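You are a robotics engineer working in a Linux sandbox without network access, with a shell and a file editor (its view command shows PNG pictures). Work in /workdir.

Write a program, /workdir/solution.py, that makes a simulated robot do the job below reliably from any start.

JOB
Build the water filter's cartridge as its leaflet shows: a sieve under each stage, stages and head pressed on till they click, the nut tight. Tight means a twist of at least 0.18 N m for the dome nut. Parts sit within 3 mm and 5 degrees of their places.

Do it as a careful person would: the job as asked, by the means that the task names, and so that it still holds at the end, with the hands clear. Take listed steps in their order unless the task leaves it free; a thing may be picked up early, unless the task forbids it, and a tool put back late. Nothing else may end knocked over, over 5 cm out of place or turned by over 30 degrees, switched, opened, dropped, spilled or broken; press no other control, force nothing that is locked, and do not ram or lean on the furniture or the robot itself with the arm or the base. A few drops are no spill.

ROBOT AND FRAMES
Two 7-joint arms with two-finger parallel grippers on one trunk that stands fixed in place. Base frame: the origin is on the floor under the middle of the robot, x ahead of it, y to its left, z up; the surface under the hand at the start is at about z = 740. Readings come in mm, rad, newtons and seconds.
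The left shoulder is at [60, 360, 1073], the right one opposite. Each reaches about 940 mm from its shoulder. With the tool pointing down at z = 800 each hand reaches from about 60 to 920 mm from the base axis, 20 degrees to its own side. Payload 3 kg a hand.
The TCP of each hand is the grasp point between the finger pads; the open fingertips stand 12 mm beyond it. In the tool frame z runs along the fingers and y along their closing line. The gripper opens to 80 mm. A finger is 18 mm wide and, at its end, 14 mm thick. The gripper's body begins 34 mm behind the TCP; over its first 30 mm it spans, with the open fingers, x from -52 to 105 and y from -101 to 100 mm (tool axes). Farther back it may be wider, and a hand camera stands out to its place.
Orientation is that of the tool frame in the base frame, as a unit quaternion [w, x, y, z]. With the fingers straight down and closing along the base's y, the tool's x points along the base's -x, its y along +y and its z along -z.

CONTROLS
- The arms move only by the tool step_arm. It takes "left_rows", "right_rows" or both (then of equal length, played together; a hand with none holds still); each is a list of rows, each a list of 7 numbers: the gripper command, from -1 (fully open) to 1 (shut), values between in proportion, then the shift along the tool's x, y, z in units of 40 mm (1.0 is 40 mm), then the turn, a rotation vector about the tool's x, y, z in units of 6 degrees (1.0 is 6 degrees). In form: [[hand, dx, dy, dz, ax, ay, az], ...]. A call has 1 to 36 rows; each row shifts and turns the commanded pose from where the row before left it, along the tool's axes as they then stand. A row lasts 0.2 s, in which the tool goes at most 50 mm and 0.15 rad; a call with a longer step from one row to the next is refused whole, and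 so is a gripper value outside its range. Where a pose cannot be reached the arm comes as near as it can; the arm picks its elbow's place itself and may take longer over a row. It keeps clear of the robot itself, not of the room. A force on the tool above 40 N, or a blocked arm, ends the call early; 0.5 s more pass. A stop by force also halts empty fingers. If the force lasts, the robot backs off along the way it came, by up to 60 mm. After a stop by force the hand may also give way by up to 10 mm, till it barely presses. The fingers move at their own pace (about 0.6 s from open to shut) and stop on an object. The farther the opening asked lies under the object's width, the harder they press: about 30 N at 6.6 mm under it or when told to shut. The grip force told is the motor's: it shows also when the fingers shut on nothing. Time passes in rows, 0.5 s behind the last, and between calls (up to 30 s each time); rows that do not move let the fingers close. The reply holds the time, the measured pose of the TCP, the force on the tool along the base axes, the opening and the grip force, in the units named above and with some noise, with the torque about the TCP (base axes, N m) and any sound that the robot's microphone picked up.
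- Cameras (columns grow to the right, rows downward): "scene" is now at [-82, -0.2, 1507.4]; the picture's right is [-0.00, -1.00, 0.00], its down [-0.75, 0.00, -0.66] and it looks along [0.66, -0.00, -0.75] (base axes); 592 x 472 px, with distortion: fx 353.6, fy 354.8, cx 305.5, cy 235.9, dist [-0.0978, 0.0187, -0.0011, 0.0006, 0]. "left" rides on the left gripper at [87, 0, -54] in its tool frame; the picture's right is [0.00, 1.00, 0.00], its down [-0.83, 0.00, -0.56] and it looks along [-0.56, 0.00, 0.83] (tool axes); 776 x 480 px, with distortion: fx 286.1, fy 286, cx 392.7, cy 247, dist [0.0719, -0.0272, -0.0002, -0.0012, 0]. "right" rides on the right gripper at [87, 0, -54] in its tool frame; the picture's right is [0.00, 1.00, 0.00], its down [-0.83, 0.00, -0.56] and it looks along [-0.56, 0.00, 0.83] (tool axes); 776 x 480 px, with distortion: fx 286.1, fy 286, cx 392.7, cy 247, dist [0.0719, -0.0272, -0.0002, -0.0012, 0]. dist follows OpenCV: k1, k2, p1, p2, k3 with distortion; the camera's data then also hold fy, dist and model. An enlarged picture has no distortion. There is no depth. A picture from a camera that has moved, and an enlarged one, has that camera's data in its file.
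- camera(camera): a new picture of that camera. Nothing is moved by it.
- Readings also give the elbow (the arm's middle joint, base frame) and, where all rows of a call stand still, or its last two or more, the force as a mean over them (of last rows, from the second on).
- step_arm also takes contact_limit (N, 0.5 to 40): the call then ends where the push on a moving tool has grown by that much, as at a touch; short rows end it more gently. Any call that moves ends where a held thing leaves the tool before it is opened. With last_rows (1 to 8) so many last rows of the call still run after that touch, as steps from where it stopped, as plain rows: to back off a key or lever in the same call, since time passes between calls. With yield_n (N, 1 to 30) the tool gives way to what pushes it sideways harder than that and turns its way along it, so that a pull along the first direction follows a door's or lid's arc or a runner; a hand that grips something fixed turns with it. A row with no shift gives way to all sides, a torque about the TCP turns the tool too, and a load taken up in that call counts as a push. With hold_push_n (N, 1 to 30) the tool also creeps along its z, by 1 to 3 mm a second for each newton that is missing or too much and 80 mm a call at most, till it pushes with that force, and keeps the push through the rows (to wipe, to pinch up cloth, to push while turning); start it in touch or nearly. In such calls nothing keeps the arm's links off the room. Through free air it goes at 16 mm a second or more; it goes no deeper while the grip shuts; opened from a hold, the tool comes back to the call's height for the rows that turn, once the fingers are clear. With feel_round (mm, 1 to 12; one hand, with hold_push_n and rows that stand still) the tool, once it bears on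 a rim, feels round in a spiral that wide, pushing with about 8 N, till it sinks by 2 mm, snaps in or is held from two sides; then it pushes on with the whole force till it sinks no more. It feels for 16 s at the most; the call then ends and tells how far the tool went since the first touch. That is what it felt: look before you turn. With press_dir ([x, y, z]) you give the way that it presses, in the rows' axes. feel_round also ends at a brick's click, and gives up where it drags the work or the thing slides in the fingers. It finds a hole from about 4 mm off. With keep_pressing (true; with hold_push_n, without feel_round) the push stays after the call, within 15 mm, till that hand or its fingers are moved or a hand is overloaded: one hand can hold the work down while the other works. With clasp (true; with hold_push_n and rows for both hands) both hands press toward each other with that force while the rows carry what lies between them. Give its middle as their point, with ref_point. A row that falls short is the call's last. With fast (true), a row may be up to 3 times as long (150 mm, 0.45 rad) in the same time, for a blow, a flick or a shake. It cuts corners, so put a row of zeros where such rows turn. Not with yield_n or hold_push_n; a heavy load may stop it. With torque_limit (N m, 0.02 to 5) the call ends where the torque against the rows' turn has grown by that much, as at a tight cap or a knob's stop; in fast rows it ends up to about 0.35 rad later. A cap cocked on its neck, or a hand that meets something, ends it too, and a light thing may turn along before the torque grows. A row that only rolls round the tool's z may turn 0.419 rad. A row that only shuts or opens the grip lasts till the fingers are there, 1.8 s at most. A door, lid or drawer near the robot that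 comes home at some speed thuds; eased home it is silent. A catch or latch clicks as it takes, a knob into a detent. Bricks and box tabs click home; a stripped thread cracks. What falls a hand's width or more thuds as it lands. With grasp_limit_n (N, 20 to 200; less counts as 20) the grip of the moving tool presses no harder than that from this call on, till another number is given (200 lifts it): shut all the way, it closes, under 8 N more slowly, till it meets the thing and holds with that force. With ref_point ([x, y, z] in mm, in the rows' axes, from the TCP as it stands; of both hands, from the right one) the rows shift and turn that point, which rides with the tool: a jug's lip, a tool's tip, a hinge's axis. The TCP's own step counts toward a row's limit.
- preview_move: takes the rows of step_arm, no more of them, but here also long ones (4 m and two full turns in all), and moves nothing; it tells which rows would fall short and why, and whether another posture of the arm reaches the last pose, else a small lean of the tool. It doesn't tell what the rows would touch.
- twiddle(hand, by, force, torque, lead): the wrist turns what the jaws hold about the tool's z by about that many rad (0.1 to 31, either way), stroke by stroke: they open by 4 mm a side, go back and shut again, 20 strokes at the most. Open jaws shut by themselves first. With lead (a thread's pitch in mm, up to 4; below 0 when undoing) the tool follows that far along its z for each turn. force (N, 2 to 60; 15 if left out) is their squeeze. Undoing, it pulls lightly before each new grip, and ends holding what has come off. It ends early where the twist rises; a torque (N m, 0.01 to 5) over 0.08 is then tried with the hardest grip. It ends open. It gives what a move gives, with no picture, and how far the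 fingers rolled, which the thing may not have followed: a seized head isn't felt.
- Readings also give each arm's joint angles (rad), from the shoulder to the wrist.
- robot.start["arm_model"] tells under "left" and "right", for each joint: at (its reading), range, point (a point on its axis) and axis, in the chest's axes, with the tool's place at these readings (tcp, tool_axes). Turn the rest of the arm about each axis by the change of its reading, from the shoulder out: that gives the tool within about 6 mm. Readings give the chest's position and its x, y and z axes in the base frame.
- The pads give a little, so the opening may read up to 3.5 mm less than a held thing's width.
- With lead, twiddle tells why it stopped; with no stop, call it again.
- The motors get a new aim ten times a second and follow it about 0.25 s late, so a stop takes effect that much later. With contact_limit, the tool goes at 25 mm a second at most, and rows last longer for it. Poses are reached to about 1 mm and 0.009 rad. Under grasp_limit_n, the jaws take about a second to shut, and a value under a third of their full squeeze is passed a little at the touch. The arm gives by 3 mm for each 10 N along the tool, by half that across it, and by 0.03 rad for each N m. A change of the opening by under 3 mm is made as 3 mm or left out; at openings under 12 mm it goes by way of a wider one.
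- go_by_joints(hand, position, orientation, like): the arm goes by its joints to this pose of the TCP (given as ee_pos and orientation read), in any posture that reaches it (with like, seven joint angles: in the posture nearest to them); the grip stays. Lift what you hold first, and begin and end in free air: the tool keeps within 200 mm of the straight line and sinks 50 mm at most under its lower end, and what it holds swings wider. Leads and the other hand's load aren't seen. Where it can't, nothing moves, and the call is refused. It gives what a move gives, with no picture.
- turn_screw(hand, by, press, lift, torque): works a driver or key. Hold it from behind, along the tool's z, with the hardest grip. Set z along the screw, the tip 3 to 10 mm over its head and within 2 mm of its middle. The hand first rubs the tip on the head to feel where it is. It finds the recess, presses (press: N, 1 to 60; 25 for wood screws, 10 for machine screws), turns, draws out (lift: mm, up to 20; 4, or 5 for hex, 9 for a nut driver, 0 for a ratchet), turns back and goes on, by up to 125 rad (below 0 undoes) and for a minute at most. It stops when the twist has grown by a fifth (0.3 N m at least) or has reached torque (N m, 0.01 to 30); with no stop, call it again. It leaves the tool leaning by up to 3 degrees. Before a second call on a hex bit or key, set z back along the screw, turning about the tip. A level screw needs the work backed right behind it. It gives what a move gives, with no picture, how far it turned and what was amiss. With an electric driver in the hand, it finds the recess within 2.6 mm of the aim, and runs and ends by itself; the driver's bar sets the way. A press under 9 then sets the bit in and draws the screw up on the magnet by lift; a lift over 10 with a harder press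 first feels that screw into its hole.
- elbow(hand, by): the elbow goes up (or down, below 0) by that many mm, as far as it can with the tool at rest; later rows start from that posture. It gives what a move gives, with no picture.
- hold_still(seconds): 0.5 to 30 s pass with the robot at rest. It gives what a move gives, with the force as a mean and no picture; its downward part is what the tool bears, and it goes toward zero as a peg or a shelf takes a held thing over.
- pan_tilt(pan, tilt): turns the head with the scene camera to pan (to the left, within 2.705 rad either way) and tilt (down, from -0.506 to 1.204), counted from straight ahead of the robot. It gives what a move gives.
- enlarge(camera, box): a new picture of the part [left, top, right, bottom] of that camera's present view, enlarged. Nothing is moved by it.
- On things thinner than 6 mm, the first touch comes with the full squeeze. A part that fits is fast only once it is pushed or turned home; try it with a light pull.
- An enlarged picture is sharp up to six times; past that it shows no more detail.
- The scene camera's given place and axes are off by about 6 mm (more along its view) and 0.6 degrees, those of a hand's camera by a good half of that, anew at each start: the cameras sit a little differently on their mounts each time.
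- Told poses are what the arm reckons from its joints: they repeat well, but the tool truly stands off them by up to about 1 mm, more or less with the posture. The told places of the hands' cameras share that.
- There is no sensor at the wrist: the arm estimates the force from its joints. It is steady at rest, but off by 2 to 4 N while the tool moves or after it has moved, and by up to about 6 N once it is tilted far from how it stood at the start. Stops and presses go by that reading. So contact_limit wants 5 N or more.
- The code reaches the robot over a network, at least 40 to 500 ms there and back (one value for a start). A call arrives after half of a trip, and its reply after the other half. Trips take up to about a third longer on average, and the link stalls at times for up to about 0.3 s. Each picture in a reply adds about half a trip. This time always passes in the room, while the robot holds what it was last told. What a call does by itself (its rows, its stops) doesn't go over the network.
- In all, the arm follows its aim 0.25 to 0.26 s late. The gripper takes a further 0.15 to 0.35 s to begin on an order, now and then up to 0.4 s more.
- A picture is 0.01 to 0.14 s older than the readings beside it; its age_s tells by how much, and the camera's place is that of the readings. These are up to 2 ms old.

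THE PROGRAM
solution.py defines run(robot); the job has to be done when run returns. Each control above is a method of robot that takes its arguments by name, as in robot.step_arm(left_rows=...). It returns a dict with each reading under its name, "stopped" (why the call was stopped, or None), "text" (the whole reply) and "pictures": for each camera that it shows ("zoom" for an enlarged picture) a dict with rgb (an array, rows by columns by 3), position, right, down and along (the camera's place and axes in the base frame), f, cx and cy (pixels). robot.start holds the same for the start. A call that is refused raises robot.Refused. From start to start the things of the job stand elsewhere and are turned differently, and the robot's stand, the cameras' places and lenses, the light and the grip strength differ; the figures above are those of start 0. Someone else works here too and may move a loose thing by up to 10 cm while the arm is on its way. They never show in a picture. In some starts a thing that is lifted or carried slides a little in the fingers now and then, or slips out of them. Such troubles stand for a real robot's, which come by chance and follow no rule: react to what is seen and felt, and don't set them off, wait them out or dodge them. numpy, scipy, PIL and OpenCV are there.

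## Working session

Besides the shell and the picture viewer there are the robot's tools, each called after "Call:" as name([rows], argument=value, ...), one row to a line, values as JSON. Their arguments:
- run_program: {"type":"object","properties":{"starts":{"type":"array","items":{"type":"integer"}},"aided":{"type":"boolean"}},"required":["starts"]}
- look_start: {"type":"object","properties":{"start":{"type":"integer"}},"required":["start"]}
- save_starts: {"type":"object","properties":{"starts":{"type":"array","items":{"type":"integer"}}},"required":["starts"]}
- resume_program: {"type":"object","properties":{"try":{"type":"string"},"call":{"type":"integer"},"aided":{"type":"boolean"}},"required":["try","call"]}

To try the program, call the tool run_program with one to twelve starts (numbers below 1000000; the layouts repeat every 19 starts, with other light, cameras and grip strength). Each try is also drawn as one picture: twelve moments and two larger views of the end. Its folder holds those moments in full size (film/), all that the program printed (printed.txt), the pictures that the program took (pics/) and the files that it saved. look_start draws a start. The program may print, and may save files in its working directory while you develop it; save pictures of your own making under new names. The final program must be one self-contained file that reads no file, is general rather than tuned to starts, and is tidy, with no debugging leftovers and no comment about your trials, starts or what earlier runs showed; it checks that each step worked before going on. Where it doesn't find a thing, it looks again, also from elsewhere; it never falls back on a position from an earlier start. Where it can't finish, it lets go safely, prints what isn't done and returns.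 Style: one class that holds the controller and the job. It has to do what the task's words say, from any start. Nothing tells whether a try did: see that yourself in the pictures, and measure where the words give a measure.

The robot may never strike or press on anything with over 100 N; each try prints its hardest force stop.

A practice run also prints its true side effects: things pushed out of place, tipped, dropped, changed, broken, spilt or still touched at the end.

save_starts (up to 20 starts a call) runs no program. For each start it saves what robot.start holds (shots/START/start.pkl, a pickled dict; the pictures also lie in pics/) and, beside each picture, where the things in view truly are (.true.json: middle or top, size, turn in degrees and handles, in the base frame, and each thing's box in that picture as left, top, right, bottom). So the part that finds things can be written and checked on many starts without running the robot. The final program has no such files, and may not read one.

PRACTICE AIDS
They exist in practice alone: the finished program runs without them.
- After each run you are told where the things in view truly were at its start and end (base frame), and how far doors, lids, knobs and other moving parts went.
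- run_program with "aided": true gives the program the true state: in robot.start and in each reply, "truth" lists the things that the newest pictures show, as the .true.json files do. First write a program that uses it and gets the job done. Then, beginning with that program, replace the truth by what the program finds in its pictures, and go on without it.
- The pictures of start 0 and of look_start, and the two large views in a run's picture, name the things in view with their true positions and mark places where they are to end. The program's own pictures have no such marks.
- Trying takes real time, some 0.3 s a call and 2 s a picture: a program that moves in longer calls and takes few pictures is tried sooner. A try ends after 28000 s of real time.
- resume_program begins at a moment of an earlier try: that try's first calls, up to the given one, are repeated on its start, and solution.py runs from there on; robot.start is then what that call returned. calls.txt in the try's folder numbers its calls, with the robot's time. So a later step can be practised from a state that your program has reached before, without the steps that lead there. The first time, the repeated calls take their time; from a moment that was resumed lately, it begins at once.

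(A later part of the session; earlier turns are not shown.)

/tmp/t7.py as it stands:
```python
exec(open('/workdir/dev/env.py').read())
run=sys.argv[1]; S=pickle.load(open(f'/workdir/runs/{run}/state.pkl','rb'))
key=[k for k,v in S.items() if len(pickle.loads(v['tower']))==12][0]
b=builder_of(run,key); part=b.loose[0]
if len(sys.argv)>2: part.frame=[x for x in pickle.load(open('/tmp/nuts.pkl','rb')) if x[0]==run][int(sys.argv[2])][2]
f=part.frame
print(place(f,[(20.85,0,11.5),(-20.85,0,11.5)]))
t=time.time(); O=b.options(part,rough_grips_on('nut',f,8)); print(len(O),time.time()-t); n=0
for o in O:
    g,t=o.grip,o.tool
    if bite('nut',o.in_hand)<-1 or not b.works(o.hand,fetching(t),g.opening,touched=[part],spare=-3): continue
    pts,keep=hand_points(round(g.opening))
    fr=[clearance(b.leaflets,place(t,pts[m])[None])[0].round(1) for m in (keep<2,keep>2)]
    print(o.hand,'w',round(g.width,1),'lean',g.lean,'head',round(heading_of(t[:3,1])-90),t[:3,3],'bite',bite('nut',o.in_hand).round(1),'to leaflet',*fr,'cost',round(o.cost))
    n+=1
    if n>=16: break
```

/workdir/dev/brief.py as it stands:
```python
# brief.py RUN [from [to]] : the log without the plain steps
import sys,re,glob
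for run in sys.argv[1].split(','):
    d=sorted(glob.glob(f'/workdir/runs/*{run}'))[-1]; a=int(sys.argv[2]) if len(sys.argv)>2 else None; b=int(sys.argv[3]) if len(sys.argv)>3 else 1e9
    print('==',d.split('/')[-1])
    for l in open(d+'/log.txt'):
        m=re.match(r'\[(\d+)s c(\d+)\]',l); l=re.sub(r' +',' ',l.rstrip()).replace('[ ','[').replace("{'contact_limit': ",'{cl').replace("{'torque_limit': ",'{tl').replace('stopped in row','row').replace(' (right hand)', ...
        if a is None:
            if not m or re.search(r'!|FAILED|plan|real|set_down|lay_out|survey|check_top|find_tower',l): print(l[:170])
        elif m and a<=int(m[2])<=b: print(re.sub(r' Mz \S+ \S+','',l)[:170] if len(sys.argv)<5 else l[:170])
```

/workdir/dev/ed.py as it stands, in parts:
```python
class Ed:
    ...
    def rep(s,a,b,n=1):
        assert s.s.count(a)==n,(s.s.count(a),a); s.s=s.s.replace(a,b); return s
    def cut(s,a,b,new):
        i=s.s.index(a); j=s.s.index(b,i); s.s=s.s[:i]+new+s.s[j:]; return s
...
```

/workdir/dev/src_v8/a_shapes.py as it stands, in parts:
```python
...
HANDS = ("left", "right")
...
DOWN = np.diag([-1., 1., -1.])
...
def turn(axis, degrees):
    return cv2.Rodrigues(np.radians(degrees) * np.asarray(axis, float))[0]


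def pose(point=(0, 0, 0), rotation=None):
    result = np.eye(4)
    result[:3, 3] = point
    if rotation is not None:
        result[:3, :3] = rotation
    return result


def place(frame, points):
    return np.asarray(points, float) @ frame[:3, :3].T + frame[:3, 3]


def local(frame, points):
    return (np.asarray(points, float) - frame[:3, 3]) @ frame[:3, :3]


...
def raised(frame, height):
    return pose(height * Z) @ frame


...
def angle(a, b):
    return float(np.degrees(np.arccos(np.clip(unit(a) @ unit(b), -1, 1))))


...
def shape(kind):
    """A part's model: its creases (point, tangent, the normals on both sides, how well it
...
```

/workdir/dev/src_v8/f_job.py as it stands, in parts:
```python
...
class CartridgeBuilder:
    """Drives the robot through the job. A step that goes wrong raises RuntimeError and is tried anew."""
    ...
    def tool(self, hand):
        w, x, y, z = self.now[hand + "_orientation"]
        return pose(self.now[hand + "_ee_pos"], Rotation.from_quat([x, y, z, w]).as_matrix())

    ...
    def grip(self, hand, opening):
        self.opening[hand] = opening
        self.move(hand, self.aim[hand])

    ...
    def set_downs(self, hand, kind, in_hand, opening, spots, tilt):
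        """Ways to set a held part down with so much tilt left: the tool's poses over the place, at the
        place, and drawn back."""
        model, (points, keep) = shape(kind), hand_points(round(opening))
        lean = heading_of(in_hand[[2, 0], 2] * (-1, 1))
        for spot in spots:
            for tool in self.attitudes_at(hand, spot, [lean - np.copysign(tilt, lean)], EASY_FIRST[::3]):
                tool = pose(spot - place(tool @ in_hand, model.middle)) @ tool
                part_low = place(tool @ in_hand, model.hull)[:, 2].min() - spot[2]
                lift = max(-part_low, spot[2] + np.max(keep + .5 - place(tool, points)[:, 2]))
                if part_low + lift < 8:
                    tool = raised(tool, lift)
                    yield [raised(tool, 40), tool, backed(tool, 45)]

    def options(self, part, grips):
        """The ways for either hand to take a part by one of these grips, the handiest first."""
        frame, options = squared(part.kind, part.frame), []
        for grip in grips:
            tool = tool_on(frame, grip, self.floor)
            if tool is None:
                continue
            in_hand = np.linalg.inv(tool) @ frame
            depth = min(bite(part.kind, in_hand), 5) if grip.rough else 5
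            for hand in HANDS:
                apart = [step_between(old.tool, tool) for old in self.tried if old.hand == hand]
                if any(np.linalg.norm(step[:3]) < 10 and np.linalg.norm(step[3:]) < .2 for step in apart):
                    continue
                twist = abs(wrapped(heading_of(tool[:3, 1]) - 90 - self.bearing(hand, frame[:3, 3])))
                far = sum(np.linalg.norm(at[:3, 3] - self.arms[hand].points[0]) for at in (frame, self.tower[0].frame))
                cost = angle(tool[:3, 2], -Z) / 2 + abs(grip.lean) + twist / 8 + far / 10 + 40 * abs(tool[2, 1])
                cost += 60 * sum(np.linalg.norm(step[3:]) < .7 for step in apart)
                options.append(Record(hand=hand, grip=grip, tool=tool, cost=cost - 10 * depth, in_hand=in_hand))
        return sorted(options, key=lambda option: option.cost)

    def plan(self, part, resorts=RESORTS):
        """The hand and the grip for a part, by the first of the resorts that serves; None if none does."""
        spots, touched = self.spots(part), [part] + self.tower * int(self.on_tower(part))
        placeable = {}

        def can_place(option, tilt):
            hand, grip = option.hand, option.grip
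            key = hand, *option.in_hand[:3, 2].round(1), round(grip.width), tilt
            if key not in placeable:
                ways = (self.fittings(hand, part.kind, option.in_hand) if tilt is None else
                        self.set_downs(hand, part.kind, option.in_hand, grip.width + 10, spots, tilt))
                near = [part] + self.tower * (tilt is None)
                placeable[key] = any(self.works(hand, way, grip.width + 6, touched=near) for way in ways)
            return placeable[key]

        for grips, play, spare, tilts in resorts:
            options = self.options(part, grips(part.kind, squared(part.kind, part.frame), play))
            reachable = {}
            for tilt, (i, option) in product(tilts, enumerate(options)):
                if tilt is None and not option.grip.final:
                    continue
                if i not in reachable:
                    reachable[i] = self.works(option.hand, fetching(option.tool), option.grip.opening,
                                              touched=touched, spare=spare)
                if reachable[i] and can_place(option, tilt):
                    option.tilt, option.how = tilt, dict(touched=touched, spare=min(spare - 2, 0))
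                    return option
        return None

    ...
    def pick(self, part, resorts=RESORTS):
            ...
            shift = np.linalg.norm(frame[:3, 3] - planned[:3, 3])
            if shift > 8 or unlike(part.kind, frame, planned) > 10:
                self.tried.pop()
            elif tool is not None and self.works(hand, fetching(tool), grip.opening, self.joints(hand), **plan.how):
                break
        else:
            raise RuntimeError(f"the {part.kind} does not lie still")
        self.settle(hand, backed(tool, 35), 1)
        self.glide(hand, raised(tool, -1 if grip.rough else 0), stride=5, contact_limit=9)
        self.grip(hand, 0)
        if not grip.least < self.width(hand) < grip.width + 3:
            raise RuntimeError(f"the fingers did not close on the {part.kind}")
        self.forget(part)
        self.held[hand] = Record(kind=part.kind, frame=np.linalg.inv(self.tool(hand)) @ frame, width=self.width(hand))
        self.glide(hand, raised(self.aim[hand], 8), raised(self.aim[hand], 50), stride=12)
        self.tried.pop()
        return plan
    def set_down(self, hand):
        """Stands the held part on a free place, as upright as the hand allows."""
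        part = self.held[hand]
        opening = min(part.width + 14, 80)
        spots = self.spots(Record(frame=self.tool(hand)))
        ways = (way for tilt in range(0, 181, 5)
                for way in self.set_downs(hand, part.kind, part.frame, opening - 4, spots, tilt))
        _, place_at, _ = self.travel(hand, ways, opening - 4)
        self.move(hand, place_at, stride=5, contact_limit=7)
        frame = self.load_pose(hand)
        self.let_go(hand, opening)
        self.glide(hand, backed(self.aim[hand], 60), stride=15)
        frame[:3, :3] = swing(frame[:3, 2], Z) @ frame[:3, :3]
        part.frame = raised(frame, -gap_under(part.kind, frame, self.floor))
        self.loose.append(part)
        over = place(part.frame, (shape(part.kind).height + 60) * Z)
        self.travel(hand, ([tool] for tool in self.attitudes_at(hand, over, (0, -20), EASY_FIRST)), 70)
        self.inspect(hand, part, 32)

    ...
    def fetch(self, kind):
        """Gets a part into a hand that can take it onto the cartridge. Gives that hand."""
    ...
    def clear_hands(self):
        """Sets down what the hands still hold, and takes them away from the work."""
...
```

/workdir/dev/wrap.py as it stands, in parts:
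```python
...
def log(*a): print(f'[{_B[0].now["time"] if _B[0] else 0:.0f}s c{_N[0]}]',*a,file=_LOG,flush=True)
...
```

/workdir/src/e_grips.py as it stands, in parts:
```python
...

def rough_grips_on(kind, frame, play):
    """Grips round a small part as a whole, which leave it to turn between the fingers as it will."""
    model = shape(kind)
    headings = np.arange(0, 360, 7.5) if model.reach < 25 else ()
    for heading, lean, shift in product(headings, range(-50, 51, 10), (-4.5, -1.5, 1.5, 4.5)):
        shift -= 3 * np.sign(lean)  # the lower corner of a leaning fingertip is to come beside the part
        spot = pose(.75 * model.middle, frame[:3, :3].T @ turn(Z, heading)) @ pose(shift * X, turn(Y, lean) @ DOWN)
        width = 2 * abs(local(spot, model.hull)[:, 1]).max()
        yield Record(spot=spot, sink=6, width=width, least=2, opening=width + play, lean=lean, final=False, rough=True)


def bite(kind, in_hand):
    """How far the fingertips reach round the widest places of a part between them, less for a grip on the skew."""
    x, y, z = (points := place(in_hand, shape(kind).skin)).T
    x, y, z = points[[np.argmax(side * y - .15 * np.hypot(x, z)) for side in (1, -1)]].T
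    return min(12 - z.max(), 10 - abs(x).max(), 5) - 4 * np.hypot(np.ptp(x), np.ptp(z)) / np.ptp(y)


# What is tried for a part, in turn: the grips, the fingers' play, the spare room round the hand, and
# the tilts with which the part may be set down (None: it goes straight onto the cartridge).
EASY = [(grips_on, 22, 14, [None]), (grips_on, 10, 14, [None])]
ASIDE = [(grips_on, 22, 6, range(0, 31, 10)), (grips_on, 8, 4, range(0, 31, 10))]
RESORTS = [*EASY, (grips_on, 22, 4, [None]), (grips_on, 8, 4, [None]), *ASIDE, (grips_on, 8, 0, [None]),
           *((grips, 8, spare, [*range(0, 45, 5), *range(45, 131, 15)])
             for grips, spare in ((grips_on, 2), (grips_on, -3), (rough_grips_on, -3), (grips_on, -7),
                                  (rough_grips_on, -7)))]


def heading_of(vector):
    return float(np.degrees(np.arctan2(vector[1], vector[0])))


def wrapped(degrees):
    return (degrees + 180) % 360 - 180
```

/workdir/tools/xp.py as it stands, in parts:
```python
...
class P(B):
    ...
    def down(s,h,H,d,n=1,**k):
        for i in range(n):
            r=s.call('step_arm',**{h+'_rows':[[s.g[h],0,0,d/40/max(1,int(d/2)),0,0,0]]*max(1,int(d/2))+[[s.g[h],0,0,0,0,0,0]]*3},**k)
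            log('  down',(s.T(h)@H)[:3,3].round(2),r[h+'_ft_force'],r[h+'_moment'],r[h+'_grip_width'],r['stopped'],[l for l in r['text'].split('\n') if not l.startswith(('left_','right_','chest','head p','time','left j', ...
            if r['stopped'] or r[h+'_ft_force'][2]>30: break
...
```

```bash
cd /workdir && cat > /tmp/t10.py <<'E'
import re,glob,sys
for d in sorted(glob.glob('/workdir/runs/0[23]*/log.txt')):
    if d.split('/')[-2][:3]<sys.argv[1]: continue
    L=open(d).read().split('\n')
    for i,l in enumerate(L):
        if ' plan nut' in l and "'w', 19.0" not in l and 'None' not in l:
            res=''
            for m in L[i+1:i+30]:
                if ' plan ' in m: res+=' replanned'; break
                x=re.search(r' w (\S+) (\d+)',m)
                if x and int(x[2])>15: res+=f' {x[1]}'
                if '!!' in m: res+=m[m.index('!!')+7:]; break
                if 'set_down' in m: break
            print(d.split('/')[-2],int(d.split('start')[1].split('/')[0])%19,re.sub(r"[',()]",'',l[l.index('('):l.index(')')]),'->',res)
E
python3 /tmp/t10.py 024
```

```text
024_start40 2 right w np.float6437.57977356340696 ->  17.0 17.0
024_start40 2 right w np.float6444.449499064114505 ->  38.9 38.9
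024_start40 2 right w np.float6437.330949212934634 ->  15.1 15.1
024_start40 2 right w np.float6441.340156042100396 ->  40.5 40.5
024_start40 2 right w 41.7 open 49.7 lean -75 slope 48 heading -94 tilt 40 spare 0 ->  40.5 40.5
024_start43 5 right w 4.3 open 26.3 lean 0 slope 1 heading -64 tilt 0 spare 0 ->  3.5 3.5
024_start46 8 right w 4.3 open 26.3 lean -10 slope 10 heading 9 tilt 0 spare 0 ->  3.6 3.6
024_start56 18 right w 41.7 open 49.7 lean 45 slope 45 heading -111 tilt 0 spare 0 ->  40.5 40.5
025_start58 1 right w 4.3 open 26 lean 0 slope 1 heading -17 tilt 0 spare 0 ->  3.5 3.5
025_start61 4 left w 42.3 open 50 lean -30 slope 30 heading -30 tilt 40 spare 0 ->  replanned
025_start61 4 left w 42.2 open 50 lean 50 slope 50 heading -210 tilt 40 spare 0 ->  38.6 38.6
025_start62 5 right w 4.3 open 26 lean 0 slope 1 heading -65 tilt 0 spare 0 ->  3.4 3.4
025_start66 9 right w 4.3 open 26 lean 10 slope 9 heading -70 tilt 0 spare 0 ->  3.2 3.2
025_start67 10 right w 41.7 open 50 lean -75 slope 49 heading -100 tilt 40 spare 0 ->  40.6 40.6
026_start77 1 right w 4.3 open 26 lean 0 slope 1 heading -17 tilt 0 spare 0 ->  3.6 3.6
026_start78 2 right w 37.5 open 46 lean -10 slope 10 heading 0 tilt 120 spare 0 ->  16.4 16.4
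026_start78 2 right w 36.6 open 45 lean -30 slope 30 heading -255 tilt 5 spare 0 ->  12.5 12.5
026_start78 2 right w 41.1 open 49 lean 50 slope 50 heading -240 tilt 5 spare 0 ->  38.0 38.0
026_start87 11 right w 4.3 open 12 lean -10 slope 7 heading -86 tilt 0 spare -3 ->  the nut is not where it was
026_start90 14 right w 4.3 open 26 lean 0 slope 0 heading -22 tilt 0 spare 0 ->  3.6 3.6
026_start92 16 right w 41.7 open 50 lean 15 slope 16 heading -47 tilt 0 spare 0 ->  40.5 40.5
026_start93 17 right w 41.4 open 49 lean 30 slope 30 heading -180 tilt 90 spare -3 ->  39.6 39.6
026_start93 17 left w 42.5 open 50 lean -30 slope 30 heading -45 tilt 5 spare 0 ->  37.2 37.2
026_start94 18 right w 4.3 open 26 lean 0 slope 1 heading -21 tilt 0 spare 0 ->  3.5 3.5
028_start1000 12 right w 41.7 open 64 lean 0 slope 1 heading 64 tilt 0 spare 0 ->  40.5 40.5
028_start1003 15 right w 41.7 open 64 lean 0 slope 0 heading -14 tilt 0 spare 0 ->  40.4 40.4
028_start1004 16 right w 41.7 open 50 lean 15 slope 15 heading -48 tilt 0 spare 0 ->  40.5 40.5
028_start1008 1 right w 4.3 open 26 lean 0 slope 1 heading -17 tilt 0 spare 0 ->  3.4 3.4
028_start1011 4 left w 44.4 open 52 lean -30 slope 30 heading -30 tilt 40 spare 0 ->  replanned
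028_start1011 4 left w 42.3 open 50 lean 50 slope 50 heading -210 tilt 40 spare 0 ->  38.5 38.5
028_start1018 11 right w 4.3 open 12 lean -10 slope 7 heading -86 tilt 0 spare 0 ->  3.6 3.5
028_start112 17 right w 41.5 open 49 lean 30 slope 30 heading -180 tilt 90 spare 0 ->  0.0 the nut left the hand
028_start112 17 right w 41.7 open 50 lean 110 slope 47 heading -13 tilt 60 spare 0 ->  the nut is not where it was
028_start112 17 right w 41.7 open 64 lean 65 slope 59 heading 82 tilt 10 spare 0 ->  the nut is not where it was
028_start99 4 left w 42.2 open 50 lean -30 slope 30 heading -30 tilt 40 spare 0 ->  replanned
028_start99 4 left w 42.3 open 50 lean 50 slope 50 heading -210 tilt 40 spare 0 ->  38.6 38.6
029_start112 17 right w 39.7 open 48 lean 30 slope 30 heading -180 tilt 60 spare -3 ->  replanned
029_start112 17 right w 42.2 open 50 lean 30 slope 30 heading -165 tilt 60 spare -7 ->  19.2 19.2
029_start112 17 left w 41.7 open 50 lean -75 slope 48 heading -179 tilt 40 spare 0 ->  40.7 40.7
030_start116 2 right w 44.5 open 53 lean 30 slope 30 heading -195 tilt 105 spare 0 ->  9.5 9.5
030_start116 2 right w 41.7 open 50 lean -75 slope 49 heading -191 tilt 40 spare 0 ->  40.5 40.5
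030_start124 10 right w 41.7 open 50 lean -75 slope 49 heading -100 tilt 40 spare 0 ->  40.6 40.6
030_start131 17 right w 41.2 open 49 lean 30 slope 30 heading -165 tilt 90 spare 0 ->  19.4 19.4
030_start135 2 right w 44.5 open 53 lean 30 slope 30 heading -195 tilt 105 spare 0 ->  replanned
030_start135 2 right w 42.1 open 50 lean -10 slope 10 heading 0 tilt 120 spare 0 ->  12.8 12.8
030_start135 2 left w 35.8 open 44 lean -30 slope 30 heading -90 tilt 5 spare 0 ->  13.6 9.6
030_start135 2 right w 41.7 open 50 lean -75 slope 49 heading -89 tilt 40 spare 0 ->  40.6 40.6
030_start150 17 right w 41.3 open 49 lean 30 slope 30 heading -165 tilt 90 spare 0 ->  0.0 the fingers did not close on the nut
030_start150 17 right w 41.4 open 49 lean 30 slope 30 heading -180 tilt 90 spare 0 ->  the nut is not where it was
030_start169 17 right w 41.2 open 49 lean 30 slope 30 heading -165 tilt 90 spare 0 ->  14.2 14.2
030_start169 17 right w 41.7 open 50 lean -90 slope 34 heading 34 tilt 60 spare 0 ->  40.6 40.6
030_start169 17 left w 41.7 open 50 lean 95 slope 29 heading -98 tilt 40 spare 0 ->  40.6 40.6
031_start150 17 right w 41.7 open 50 lean 30 slope 30 heading -162 tilt 0 spare -3 ->  replanned
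031_start150 17 right w 40.6 open 49 lean 30 slope 30 heading -180 tilt 0 spare 0 ->  replanned
031_start150 17 right w 41.4 open 49 lean 30 slope 30 heading -150 tilt 0 spare -7 ->  replanned
032_start150 17 right w 41.7 open 50 lean 35 slope 35 heading -162 tilt 0 spare -5 ->  40.3 40.3
033_start118 4 right w 44.5 open 52 lean 50 slope 50 heading -210 tilt 40 spare -5 ->  38.4 38.4
033_start132 18 right w 4.3 open 26 lean 0 slope 3 heading -18 tilt 0 spare 0 ->  0.0 the fingers did not close on the nut
033_start154 2 right w 44.6 open 53 lean 30 slope 30 heading -195 tilt 105 spare -5 ->  the right arm was stopped on its way
033_start154 2 right w 45.0 open 53 lean -10 slope 10 heading -15 tilt 105 spare -5 ->  32.8 32.8
033_start154 2 left w 28.6 open 37 lean -20 slope 20 heading -45 tilt 0 spare -5 ->  20.0 20.0
033_start154 2 right w 41.7 open 50 lean -75 slope 49 heading -97 tilt 40 spare 0 ->  40.8 40.8
033_start173 2 right w 41.2 open 49 lean 30 slope 30 heading -195 tilt 105 spare -5 ->  the right arm was stopped on its way
033_start173 2 right w 44.7 open 53 lean -10 slope 10 heading -15 tilt 105 spare -5 ->  15.2 15.2
033_start173 2 right w 42.3 open 50 lean 50 slope 50 heading 75 tilt 10 spare -5 ->  32.3 32.3
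033_start188 17 right w 41.5 open 49 lean 30 slope 30 heading -180 tilt 90 spare -5 ->  40.3 40.3
033_start188 17 right w 41.7 open 50 lean -75 slope 48 heading -94 tilt 40 spare 0 ->  40.6 40.6
033_start192 2 right w 44.5 open 53 lean 30 slope 30 heading -195 tilt 105 spare -5 ->  19.4 19.4
033_start192 2 left w 34.6 open 43 lean -30 slope 30 heading -45 tilt 10 spare -5 ->  19.5 19.5
033_start192 2 right w 41.6 open 50 lean 50 slope 50 heading -225 tilt 45 spare -5 ->  14.9 14.9
033_start192 2 right w 41.7 open 50 lean 100 slope 24 heading -146 tilt 45 spare 0 ->  40.6 40.6
033_start207 17 right w 41.5 open 49 lean 30 slope 30 heading -180 tilt 90 spare -5 ->  9.7 9.7
033_start207 17 left w 27.4 open 35 lean -30 slope 30 heading -75 tilt 0 spare -5 ->  12.4 11.6
033_start207 17 right w 33.1 open 41 lean 50 slope 50 heading -105 tilt 5 spare -5 ->  14.0 13.8
033_start207 17 left w 42.5 open 50 lean -30 slope 30 heading -60 tilt 10 spare -5 ->  32.1 0.0 0.0 the nut left the hand
033_start207 17 right w 41.7 open 50 lean -75 slope 47 heading -144 tilt 40 spare 0 ->  40.5 40.5
033_start226 17 right w 41.5 open 49 lean 30 slope 30 heading -180 tilt 90 spare -5 ->  0.0 the fingers did not close on the nut
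033_start226 17 right w 41.7 open 64 lean 30 slope 30 heading -148 tilt 0 spare 0 ->  40.7 40.7
033_start264 17 right w 41.5 open 49 lean 30 slope 30 heading -180 tilt 90 spare -5 ->  40.0 40.0
033_start264 17 right w 41.7 open 50 lean -75 slope 48 heading -257 tilt 40 spare 0 ->  40.3 40.3
```

```bash
cd /workdir && cp dev/src_v8/e_grips.py src/ && python3 - <<'E'
exec(open('/workdir/dev/ed.py').read())
with Ed('src/e_grips.py') as e:
    e.cut('def rough_grips_on','def heading_of','''def rough_grips_on(kind, frame, play):
    """Grips round a small part as a whole, which leave it to turn between the fingers as it will."""
    model = shape(kind)
    headings = np.arange(0, 360, 7.5) if model.reach < 25 else ()
    for heading, lean, shift in product(headings, range(-60, 61, 10), (0, -3, 3)):
        shift -= 4 * np.sign(lean)  # the lower corner of a leaning fingertip is to come beside the part
        spot = pose(.75 * model.middle, frame[:3, :3].T @ turn(Z, heading)) @ pose(shift * X, turn(Y, lean) @ DOWN)
        width = 2 * abs(local(spot, model.hull)[:, 1]).max()
        yield Record(spot=spot, sink=6, width=width, least=2, opening=width + play, lean=lean, final=False, rough=True)


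def bite(kind, in_hand):
    """How far the fingertips reach past the widest place of a part between them."""
    x, y, z = place(in_hand, shape(kind).skin).T
    return 12 - max(z[np.argmax(side * y - .15 * z - 99 * (abs(x) > 8))] for side in (1, -1))


def tilts_for(kind, tilts):
    """Those of these tilts with which to set a part down. A nut that comes to lie flat is hard to take."""
    return [tilt for tilt in tilts if kind != "nut" or tilt not in range(50, 120)]


# What is tried for a part, in turn: the grips, the fingers' play, the spare room round the hand, and
# the tilts with which the part may be set down (None: it goes straight onto the cartridge).
ANY_TILT = [*range(0, 45, 5), *range(45, 131, 15)]
EASY = [(grips_on, 22, 14, [None]), (grips_on, 10, 14, [None])]
ASIDE = [(grips_on, 22, 6, range(0, 31, 10)), (grips_on, 8, 4, range(0, 31, 10))]
RESORTS = [*EASY, (grips_on, 22, 4, [None]), (grips_on, 8, 4, [None]), *ASIDE, (grips_on, 8, 0, [None]),
           (grips_on, 8, 2, ANY_TILT), (grips_on, 8, -3, ANY_TILT), (rough_grips_on, 8, -3, (40, 120)),
           (grips_on, 8, -7, ANY_TILT), (rough_grips_on, 8, -7, (40, 120, 0))]


''')
with Ed('src/f_job.py') as e:
    e.rep('''            in_hand = np.linalg.inv(tool) @ frame
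            depth = min(bite(part.kind, in_hand), 5) if grip.rough else 5
''','''            in_hand, depth = np.linalg.inv(tool) @ frame, 0
            if grip.rough:
                room = self.room(None, [tool], grip.opening, touched=[part], spare=3)[0]
                depth = min(bite(part.kind, in_hand), 5) + min(room, 0)
''')
    e.rep('''                if part_low + lift < 8:
''','''                if part_low + lift < 8 and angle((tool @ in_hand)[:3, 2], Z) < tilt + 8:
''')
    e.rep('''ways = (way for tilt in range(0, 181, 5)
''','''ways = (way for tilt in tilts_for(part.kind, range(0, 181, 5))
''')
    e.rep('product(tilts, enumerate(options))','product(tilts_for(part.kind, tilts), enumerate(options))')
E
sed -i "s/if bite('nut',o.in_hand)<-1 or not/if not/" /tmp/t7.py
export OMP_NUM_THREADS=1; python3 /tmp/t7.py 033_start207;  python3 /tmp/t7.py 033_start207 1; python3 /tmp/t7.py 033_start154
```

```text
[[ 889.   -171.72  751.83]
 [ 885.93 -212.75  745.05]]
1604 1.4721126556396484
right w 41.6 lean -20 head 8 [ 882.9  -192.35  756.15] bite 2.3 to leaflet 6.0 22.5 cost 176
right w 41.6 lean -20 head 8 [ 885.87 -191.96  756.15] bite 3.3 to leaflet 3.3 19.9 cost 177
right w 41.6 lean -20 head 8 [ 888.85 -191.57  756.15] bite 4.3 to leaflet 0.7 17.2 cost 194
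right w 41.2 lean -20 head 15 [ 882.93 -192.49  756.15] bite 2.7 to leaflet 1.7 17.8 cost 200
right w 41.6 lean 30 head -172 [ 884.93 -192.09  756.69] bite 3.2 to leaflet 4.4 10.0 cost 204
right w 41.6 lean 30 head -172 [ 887.91 -191.7   756.69] bite 4.7 to leaflet 1.7 7.3 cost 216
right w 41.2 lean -20 head 15 [ 885.82 -191.71  756.15] bite 3.7 to leaflet -0.9 15.2 cost 216
right w 41.6 lean 30 head -172 [ 881.96 -192.48  756.69] bite 1.7 to leaflet 7.0 12.6 cost 218
right w 41.5 lean 30 head -180 [ 881.94 -192.22  756.69] bite 1.5 to leaflet 5.3 11.6 cost 220
right w 41.6 lean 40 head -172 [ 887.06 -191.81  756.78] bite 4.5 to leaflet 3.0 28.7 cost 220
right w 41.2 lean 40 head -165 [ 881.18 -192.96  756.78] bite 3.4 to leaflet 4.0 31.5 cost 221
right w 41.2 lean 30 head -165 [ 882.01 -192.74  756.69] bite 3.1 to leaflet 2.8 10.4 cost 222
right w 41.5 lean 30 head -180 [ 884.94 -192.22  756.69] bite 3.0 to leaflet 2.7 9.0 cost 223
right w 41.6 lean 40 head -172 [ 884.08 -192.2   756.78] bite 2.6 to leaflet 5.6 31.3 cost 224
right w 41.5 lean 40 head -180 [ 884.09 -192.22  756.78] bite 3.1 to leaflet 3.9 30.3 cost 224
right w 41.2 lean 40 head -165 [ 884.08 -192.18  756.78] bite 5.4 to leaflet 1.4 28.9 cost 231
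[[ 509.78 -214.86  755.72]
 [ 522.05 -252.06  741.43]]
3744 2.9812135696411133
right w 45.0 lean 0 head -22 [ 509.52 -233.49  754.53] bite 7.9 to leaflet 360.1 325.1 cost 90
right w 43.9 lean 0 head -30 [ 512.29 -234.64  754.53] bite 8.3 to leaflet 352.6 313.5 cost 91
right w 43.9 lean 0 head -30 [ 509.69 -233.14  754.53] bite 8.3 to leaflet 355.0 315.9 cost 91
right w 42.1 lean 0 head -38 [ 512.29 -234.64  754.53] bite 8.3 to leaflet 348.8 306.0 cost 92
right w 42.1 lean 0 head -38 [ 509.91 -232.81  754.53] bite 8.3 to leaflet 351.0 308.1 cost 92
right w 42.1 lean 0 head -38 [ 514.67 -236.46  754.53] bite 8.3 to leaflet 346.6 303.8 cost 92
right w 39.5 lean 0 head -45 [ 512.29 -234.64  754.53] bite 9.0 to leaflet 345.9 299.9 cost 93
right w 39.5 lean 0 head -45 [ 510.17 -232.52  754.53] bite 9.0 to leaflet 347.8 301.8 cost 93
right w 39.5 lean 0 head -45 [ 514.41 -236.76  754.53] bite 9.0 to leaflet 344.0 298.1 cost 93
right w 36.3 lean 0 head -53 [ 512.29 -234.64  754.53] bite 10.3 to leaflet 344.8 295.5 cost 94
right w 36.3 lean 0 head -53 [ 510.46 -232.26  754.53] bite 11.5 to leaflet 346.4 297.1 cost 94
right w 36.3 lean 0 head -53 [ 514.11 -237.02  754.53] bite 10.3 to leaflet 343.2 294.0 cost 94
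right w 34.9 lean 0 head -270 [ 512.29 -231.64  754.53] bite 10.0 to leaflet 342.6 291.7 cost 95
right w 32.4 lean 0 head -60 [ 512.29 -234.64  754.53] bite 11.5 to leaflet 344.9 292.9 cost 95
right w 32.4 lean 0 head -60 [ 510.79 -232.04  754.53] bite 13.1 to leaflet 346.1 294.1 cost 95
right w 31.3 lean 0 head -262 [ 511.9  -231.66  754.53] bite 11.8 to leaflet 345.4 292.9 cost 96
[[ 839.91 -542.02  746.61]
 [ 873.15 -516.85  747.11]]
2592 2.279111385345459
right w 41.7 lean -10 head 0 [ 860.57 -526.94  755.18] bite 4.9 to leaflet 6.1 10.3 cost 127
right w 39.2 lean -10 head 8 [ 857.54 -526.56  755.18] bite 5.7 to leaflet 8.6 12.7 cost 127
right w 39.2 lean -10 head 8 [ 860.52 -526.16  755.18] bite 6.2 to leaflet 5.7 10.1 cost 127
right w 36.0 lean -10 head 15 [ 857.47 -526.18  755.18] bite 4.8 to leaflet 4.6 11.1 cost 130
right w 41.7 lean -10 head 0 [ 857.57 -526.94  755.18] bite 4.4 to leaflet 8.9 12.9 cost 132
right w 36.0 lean -10 head 15 [ 854.57 -526.95  755.18] bite 4.2 to leaflet 7.3 13.7 cost 135
right w 39.2 lean -20 head 8 [ 859.52 -526.3   756.15] bite 5.7 to leaflet 6.6 23.7 cost 142
right w 39.2 lean -20 head 8 [ 856.54 -526.69  756.15] bite 4.7 to leaflet 9.2 26.4 cost 144
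right w 36.0 lean -10 head 15 [ 860.37 -525.4   755.18] bite 5.3 to leaflet 2.0 8.6 cost 153
right w 36.0 lean -20 head 15 [ 856.49 -526.44  756.15] bite 3.8 to leaflet 5.5 19.3 cost 154
right w 43.5 lean -10 head -8 [ 860.52 -527.72  755.18] bite 4.7 to leaflet 1.7 8.9 cost 156
right w 36.0 lean -20 head 15 [ 859.39 -525.66  756.15] bite 4.8 to leaflet 2.9 16.7 cost 160
right w 39.2 lean -20 head 8 [ 853.57 -527.08  756.15] bite 3.1 to leaflet 11.9 29.0 cost 161
right w 43.5 lean -10 head -8 [ 854.57 -526.94  755.18] bite 1.4 to leaflet 7.0 14.1 cost 161
right w 41.7 lean -10 head 0 [ 854.57 -526.94  755.18] bite 1.4 to leaflet 11.9 15.5 cost 162
right w 41.7 lean -20 head 0 [ 859.56 -526.94  756.15] bite 2.9 to leaflet 7.0 23.9 cost 162
```

```bash
cd /workdir && python3 - <<'E'
exec(open('/workdir/dev/ed.py').read())
with Ed('src/e_grips.py') as e:
    e.rep('(40, 120, 0)','(40, 120)')
with Ed('src/f_job.py') as e:
    e.rep('raised(tool, -1 if grip.rough else 0)','raised(tool, -2.5 if grip.rough else 0)')
E
cat > dev/res.sh <<'E'
#!/bin/bash
# res.sh RUNDIR KEY : dev build that resumes with that state
cd /workdir; python3 dev/resume.py $1 $2
sed -i 's/b.skip=len(b.tower)+1;/b.skip=len(b.tower)+1; b.aim={h:b.tool(h) for h in HANDS};/' /tmp/res.py
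./mk.sh dev /tmp/res.py "${@:3}"
E
cat > /tmp/stop.py <<'E'

def _only_fetch(s,kind):
    s.fetch(kind); s.clear_hands()
CartridgeBuilder.start_nut=_only_fetch
CartridgeBuilder.tighten=lambda s: None
E
bash dev/res.sh 033_start207 409 /tmp/stop.py
```

```text
{53: 1, 94: 1, 121: 2, 144: 3, 170: 4, 191: 5, 217: 6, 240: 7, 268: 8, 291: 9, 316: 10, 381: 11, 409: 12, 555: 13, 638: 13, 643: 13}
1880 solution.py
```

Call:
resume_program(try="033_start207", call=409)

```text
start 207: the program ran to its end; ended at 2336 s after 861 calls; force stops 0; side effects: none; picture: runs/034_start207/film.png
truly, at the start (base frame, mm): sieve disc middle [690.0, 77.0, 758.0], turned -86.0 degrees; sieve disc middle [679.0, 161.0, 758.0], turned -86.0 degrees; sieve disc middle [603.0, 101.0, 758.0], turned -86.0 degrees; sieve disc middle [527.0, 174.0, 753.0], turned -133.0 degrees; rubber seal middle [630.0, -188.0, 762.0], turned -86.0 degrees; ceramic dome middle [721.0, -329.0, 774.0], turned 88.0 degrees; clay bead stage middle [821.0, -372.0, 775.0], turned 89.0 degrees; sand stage middle [636.0, 305.0, 770.0], turned -106.0 degrees; zeolite stage middle [843.0, -266.0, 775.0], turned 68.0 degrees; carbon stage middle [788.0, 128.0, 775.0], turned 118.0 degrees; cartridge head middle [480.0, 93.0, 760.0], turned -178.0 degrees; dome nut middle [887.0, -192.0, 749.0], turned -94.0 degrees; mineral stone cage middle [704.0, -47.0, 784.0], turned -86.0 degrees
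truly, at the end (base frame, mm): sieve disc middle [707.0, -47.0, 808.0], turned -7.0 degrees; sieve disc middle [708.0, -47.0, 879.0], turned -103.0 degrees; sieve disc middle [707.0, -47.0, 844.0], turned -88.0 degrees; sieve disc middle [707.0, -48.0, 914.0], turned -125.0 degrees; rubber seal middle [708.0, -47.0, 974.0], turned -131.0 degrees; ceramic dome middle [708.0, -47.0, 999.0], turned 114.0 degrees; clay bead stage middle [708.0, -47.0, 829.0], turned 101.0 degrees; sand stage middle [708.0, -47.0, 864.0], turned -51.0 degrees; zeolite stage middle [708.0, -47.0, 899.0], turned 94.0 degrees; carbon stage middle [708.0, -47.0, 934.0], turned 100.0 degrees; cartridge head middle [708.0, -47.0, 988.0], turned 72.0 degrees; dome nut middle [511.0, -234.0, 748.0], turned -75.0 degrees
Setback: the nut does not stand up.
Setback: the nut does not stand up.
Setback: the nut does not stand up.
Setback: the nut does not stand up.
Setback: the nut does not stand up.
Setback: the nut left the hand.
Setback: the nut does not stand up.
Setback: the nut does not stand up.
Not done: fitting the nut, tightening the nut
```

```bash
cd /workdir && python3 dev/brief.py 034_start207 | grep -v "seek\|check_top\|set_down" | head -40; python3 dev/brief.py 034_start207 410 450
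```

```text
== 034_start207
[714s c413] plan nut ('right', 'w', 41.6, 'open', 50, 'lean', -20, 'slope', 20, 'heading', 8, 'tilt', 120, 'spare', -5) 5.3s
[754s c432] plan nut ('right', 'w', 41.7, 'open', 50, 'lean', -85, 'slope', 40, 'heading', 3, 'tilt', 120, 'spare', 0) 4.4s
[790s c452] plan nut ('right', 'w', 41.7, 'open', 50, 'lean', -85, 'slope', 39, 'heading', 16, 'tilt', 120, 'spare', 0) 4.4s
[827s c472] plan nut ('right', 'w', 41.7, 'open', 50, 'lean', -85, 'slope', 39, 'heading', 15, 'tilt', 120, 'spare', 0) 4.6s
[865s c491] plan nut ('right', 'w', 41.7, 'open', 50, 'lean', -85, 'slope', 39, 'heading', 17, 'tilt', 120, 'spare', 0) 4.8s
[902s c510] plan nut ('right', 'w', 41.7, 'open', 50, 'lean', -85, 'slope', 39, 'heading', 16, 'tilt', 120, 'spare', 0) 4.1s
[938s c531] plan nut ('right', 'w', 41.7, 'open', 50, 'lean', -85, 'slope', 39, 'heading', 15, 'tilt', 120, 'spare', 0) 4.8s
[976s c551] plan nut ('right', 'w', 41.7, 'open', 50, 'lean', -85, 'slope', 40, 'heading', 16, 'tilt', 120, 'spare', 0) 4.6s
[1013s c571] plan nut ('right', 'w', 41.7, 'open', 50, 'lean', -85, 'slope', 39, 'heading', 16, 'tilt', 120, 'spare', 0) 4.9s
[1050s c590] plan nut ('right', 'w', 41.7, 'open', 50, 'lean', -85, 'slope', 39, 'heading', 16, 'tilt', 120, 'spare', 0) 4.7s
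[1087s c611] plan nut ('right', 'w', 41.7, 'open', 50, 'lean', -85, 'slope', 39, 'heading', 15, 'tilt', 120, 'spare', 0) 4.7s
[1125s c631] plan nut ('right', 'w', 41.7, 'open', 50, 'lean', -85, 'slope', 39, 'heading', 16, 'tilt', 120, 'spare', 0) 4.6s
[1161s c650] plan nut ('right', 'w', 41.7, 'open', 50, 'lean', -85, 'slope', 39, 'heading', 16, 'tilt', 120, 'spare', 0) 4.5s
[1196s c669] plan nut ('right', 'w', 41.7, 'open', 50, 'lean', -85, 'slope', 39, 'heading', 16, 'tilt', 120, 'spare', 0) 4.9s
[1234s c689] plan nut ('right', 'w', 41.7, 'open', 50, 'lean', -85, 'slope', 39, 'heading', 15, 'tilt', 120, 'spare', 0) 4.9s
[1273s c710] plan nut ('right', 'w', 41.7, 'open', 50, 'lean', -85, 'slope', 39, 'heading', 17, 'tilt', 120, 'spare', 0) 4.9s
[1311s c729] plan nut ('right', 'w', 41.7, 'open', 50, 'lean', -85, 'slope', 39, 'heading', 16, 'tilt', 120, 'spare', 0) 4.8s
[1346s c748] plan nut ('right', 'w', 41.7, 'open', 50, 'lean', -85, 'slope', 39, 'heading', 17, 'tilt', 120, 'spare', 0) 4.6s
[1384s c768] plan nut ('right', 'w', 41.7, 'open', 50, 'lean', -85, 'slope', 39, 'heading', 19, 'tilt', 120, 'spare', 0) 4.7s
[1420s c788] plan nut ('right', 'w', 41.7, 'open', 50, 'lean', -85, 'slope', 40, 'heading', 16, 'tilt', 120, 'spare', 0) 4.9s
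[1456s c807] plan nut ('right', 'w', 41.7, 'open', 50, 'lean', -85, 'slope', 39, 'heading', 18, 'tilt', 120, 'spare', 0) 4.3s
[1490s c827] plan nut ('right', 'w', 41.7, 'open', 50, 'lean', -85, 'slope', 39, 'heading', 16, 'tilt', 120, 'spare', 0) 4.2s
[1527s c848] plan nut ('right', 'w', 41.7, 'open', 50, 'lean', -85, 'slope', 39, 'heading', 16, 'tilt', 120, 'spare', 0) 4.8s
[1566s c869] plan nut ('right', 'w', 41.7, 'open', 50, 'lean', -85, 'slope', 40, 'heading', 15, 'tilt', 120, 'spare', 0) 5.1s
[1605s c890] plan nut ('right', 'w', 41.7, 'open', 50, 'lean', -85, 'slope', 39, 'heading', 16, 'tilt', 120, 'spare', 0) 4.7s
[1642s c909] plan nut ('right', 'w', 41.7, 'open', 50, 'lean', -85, 'slope', 39, 'heading', 16, 'tilt', 120, 'spare', 0) 4.7s
[1680s c929] plan nut ('right', 'w', 41.7, 'open', 50, 'lean', -85, 'slope', 39, 'heading', 17, 'tilt', 120, 'spare', 0) 4.8s
[1715s c948] plan nut ('right', 'w', 41.7, 'open', 50, 'lean', -85, 'slope', 39, 'heading', 15, 'tilt', 120, 'spare', 0) 4.7s
[1753s c968] plan nut ('right', 'w', 41.7, 'open', 50, 'lean', -85, 'slope', 39, 'heading', 15, 'tilt', 120, 'spare', 0) 4.8s
[1789s c987] plan nut ('right', 'w', 41.7, 'open', 50, 'lean', -85, 'slope', 40, 'heading', 16, 'tilt', 120, 'spare', 0) 4.5s
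[1826s c1007] plan nut ('right', 'w', 41.7, 'open', 50, 'lean', -85, 'slope', 40, 'heading', 15, 'tilt', 120, 'spare', 0) 4.6s
[1845s c1016] !! pick the nut left the hand
[1865s c1027] survey
[1880s c1035] plan nut ('right', 'w', 41.7, 'open', 50, 'lean', -80, 'slope', 42, 'heading', -23, 'tilt', 45, 'spare', 0) 2.8s
[1887s c1038] plan nut ('right', 'w', 41.7, 'open', 50, 'lean', 100, 'slope', 22, 'heading', -204, 'tilt', 45, 'spare', 0) 4.3s
[1903s c1041] plan nut ('right', 'w', 41.7, 'open', 50, 'lean', -125, 'slope', 2, 'heading', -25, 'tilt', 120, 'spare', 0) 2.4s
[1944s c1060] plan nut ('right', 'w', 41.7, 'open', 50, 'lean', -130, 'slope', 5, 'heading', 15, 'tilt', 120, 'spare', 0) 4.5s
[1979s c1079] plan nut ('right', 'w', 41.7, 'open', 50, 'lean', -130, 'slope', 6, 'heading', 16, 'tilt', 120, 'spare', 0) 4.7s
[2014s c1098] plan nut ('right', 'w', 41.7, 'open', 50, 'lean', -130, 'slope', 6, 'heading', 14, 'tilt', 120, 'spare', 0) 4.4s
== 034_start207
[713s c410] step r 12 [399.6 -450.3 1102.1] F [-2.3 2.4 -0.6] w 77.5 0
[714s c411] hold_still None
[714s c413] pick nut
[714s c413] plan nut ('right', 'w', 41.6, 'open', 50, 'lean', -20, 'slope', 20, 'heading', 8, 'tilt', 120, 'spare', -5) 5.3s
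[723s c414] step r 14 [862.6 -196.7 813.6] F [-0.3 2.2 0.9] w 49.7 0
[724s c415] hold_still None
[724s c416] seek#0 inspect nut mark 0.63 score 711 at [877. -192. 753.4] tilt 112.2 vs guess [0.1 0.1 0.6]
[729s c417] step r 1 [871. -194.2 790. ] F [-0.6 1. 0.1] w 49.7 0
[732s c418] step r 8 {cl9} [883. -192.8 755.5] F [-1.4 1.5 -0.8] w 49.7 0 row 8: touch
[733s c419] step r 1 [883. -192.8 755.5] F [-1.6 1.6 -1.1] w 39.7 36
[734s c420] step r 5 [883.1 -193.2 804.6] F [-1.6 1.8 -2.2] w 39.7 36
[734s c420] set_down right
[738s c421] step r 13 [508.1 -235.9 796.3] F [-0.3 0.4 -2.3] w 39.7 36
[740s c422] step r 9 {cl7} [507.8 -236.4 756.9] F [-0.8 2.1 0.3] w 39.7 36
[741s c423] step r 1 [507.1 -236.1 756.6] F [-0.7 2.5 1.1] w 53.7 0
[742s c424] step r 5 [494.4 -240.1 815. ] F [-0.3 0.1 -0.5] w 53.7 0
[744s c425] step r 2 [501.5 -238.2 821.4] F [-1.8 -0.2 -1. ] w 69.7 0
[745s c426] hold_still None
[745s c427] seek#1 inspect nut mark 0.67 score 1263 at [503. -233.8 754.2] tilt 124.4 vs guess [1.4 2.8 14.2]
[745s c428] seek#2 inspect nut mark 0.68 score 1335 at [503.1 -233.7 754.1] tilt 124.5 vs guess [0.1 0.1 -0.1]
[753s c429] step r 9 [400.9 -449.8 1102.5] F [-0.8 2. -3.1] w 69.7 0
[754s c430] hold_still None
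[754s c432] pick nut
[754s c432] plan nut ('right', 'w', 41.7, 'open', 50, 'lean', -85, 'slope', 40, 'heading', 3, 'tilt', 120, 'spare', 0) 4.4s
[761s c433] step r 9 [552.8 -232.5 804.8] F [-2. 1.1 0.6] w 49.7 0
[762s c434] hold_still None
[762s c435] seek#3 inspect nut mark 0.69 score 1515 at [503.2 -233.8 753.6] tilt 122.2 vs guess [0.1 -0.1 -0.5]
[766s c436] step r 1 [536.1 -234.1 786.5] F [-1.4 3.9 0.4] w 49.7 0
[766s c437] step r 1 [536.5 -231.7 784.6] F [-0.7 1.6 1.9] w 49.7 0
[769s c438] step r 8 {cl9} [515.2 -232.9 756.5] F [-1.2 5. 1.4] w 49.7 0
[770s c439] step r 1 [514.9 -232.9 756.9] F [0. 3.5 1.2] w 40.5 36
[772s c440] step r 5 [515. -232.9 807.1] F [-3.1 0.6 0.4] w 40.5 36
[772s c440] set_down right
[773s c441] step r 2 [513. -232.1 797. ] F [-3.2 2.5 2.2] w 40.5 36
[775s c442] step r 9 {cl7} [512.7 -231.8 757.2] F [-1.5 4.5 2.1] w 40.5 36
[776s c443] step r 1 [512.6 -231.8 757.3] F [-1.6 4.5 2.1] w 54.5 0
[778s c444] step r 5 [546.2 -221.9 806. ] F [0.2 1.4 -0.6] w 54.5 0
[780s c445] step r 5 [502.6 -234.6 820.6] F [-0.4 2.4 1.9] w 70.5 0
[781s c446] hold_still None
[781s c447] seek#4 inspect nut mark 0.64 score 1209 at [502.4 -234.3 754. ] tilt 124.4 vs guess [0.8 0.9 14. ]
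[781s c448] seek#5 inspect nut mark 0.66 score 1342 at [502.3 -234.3 754.1] tilt 124.4 vs guess [-0. 0. 0.1]
[789s c449] step r 9 [401.4 -447.4 1101.8] F [-0.5 2.4 0. ] w 70.5 0
[790s c450] hold_still None
```

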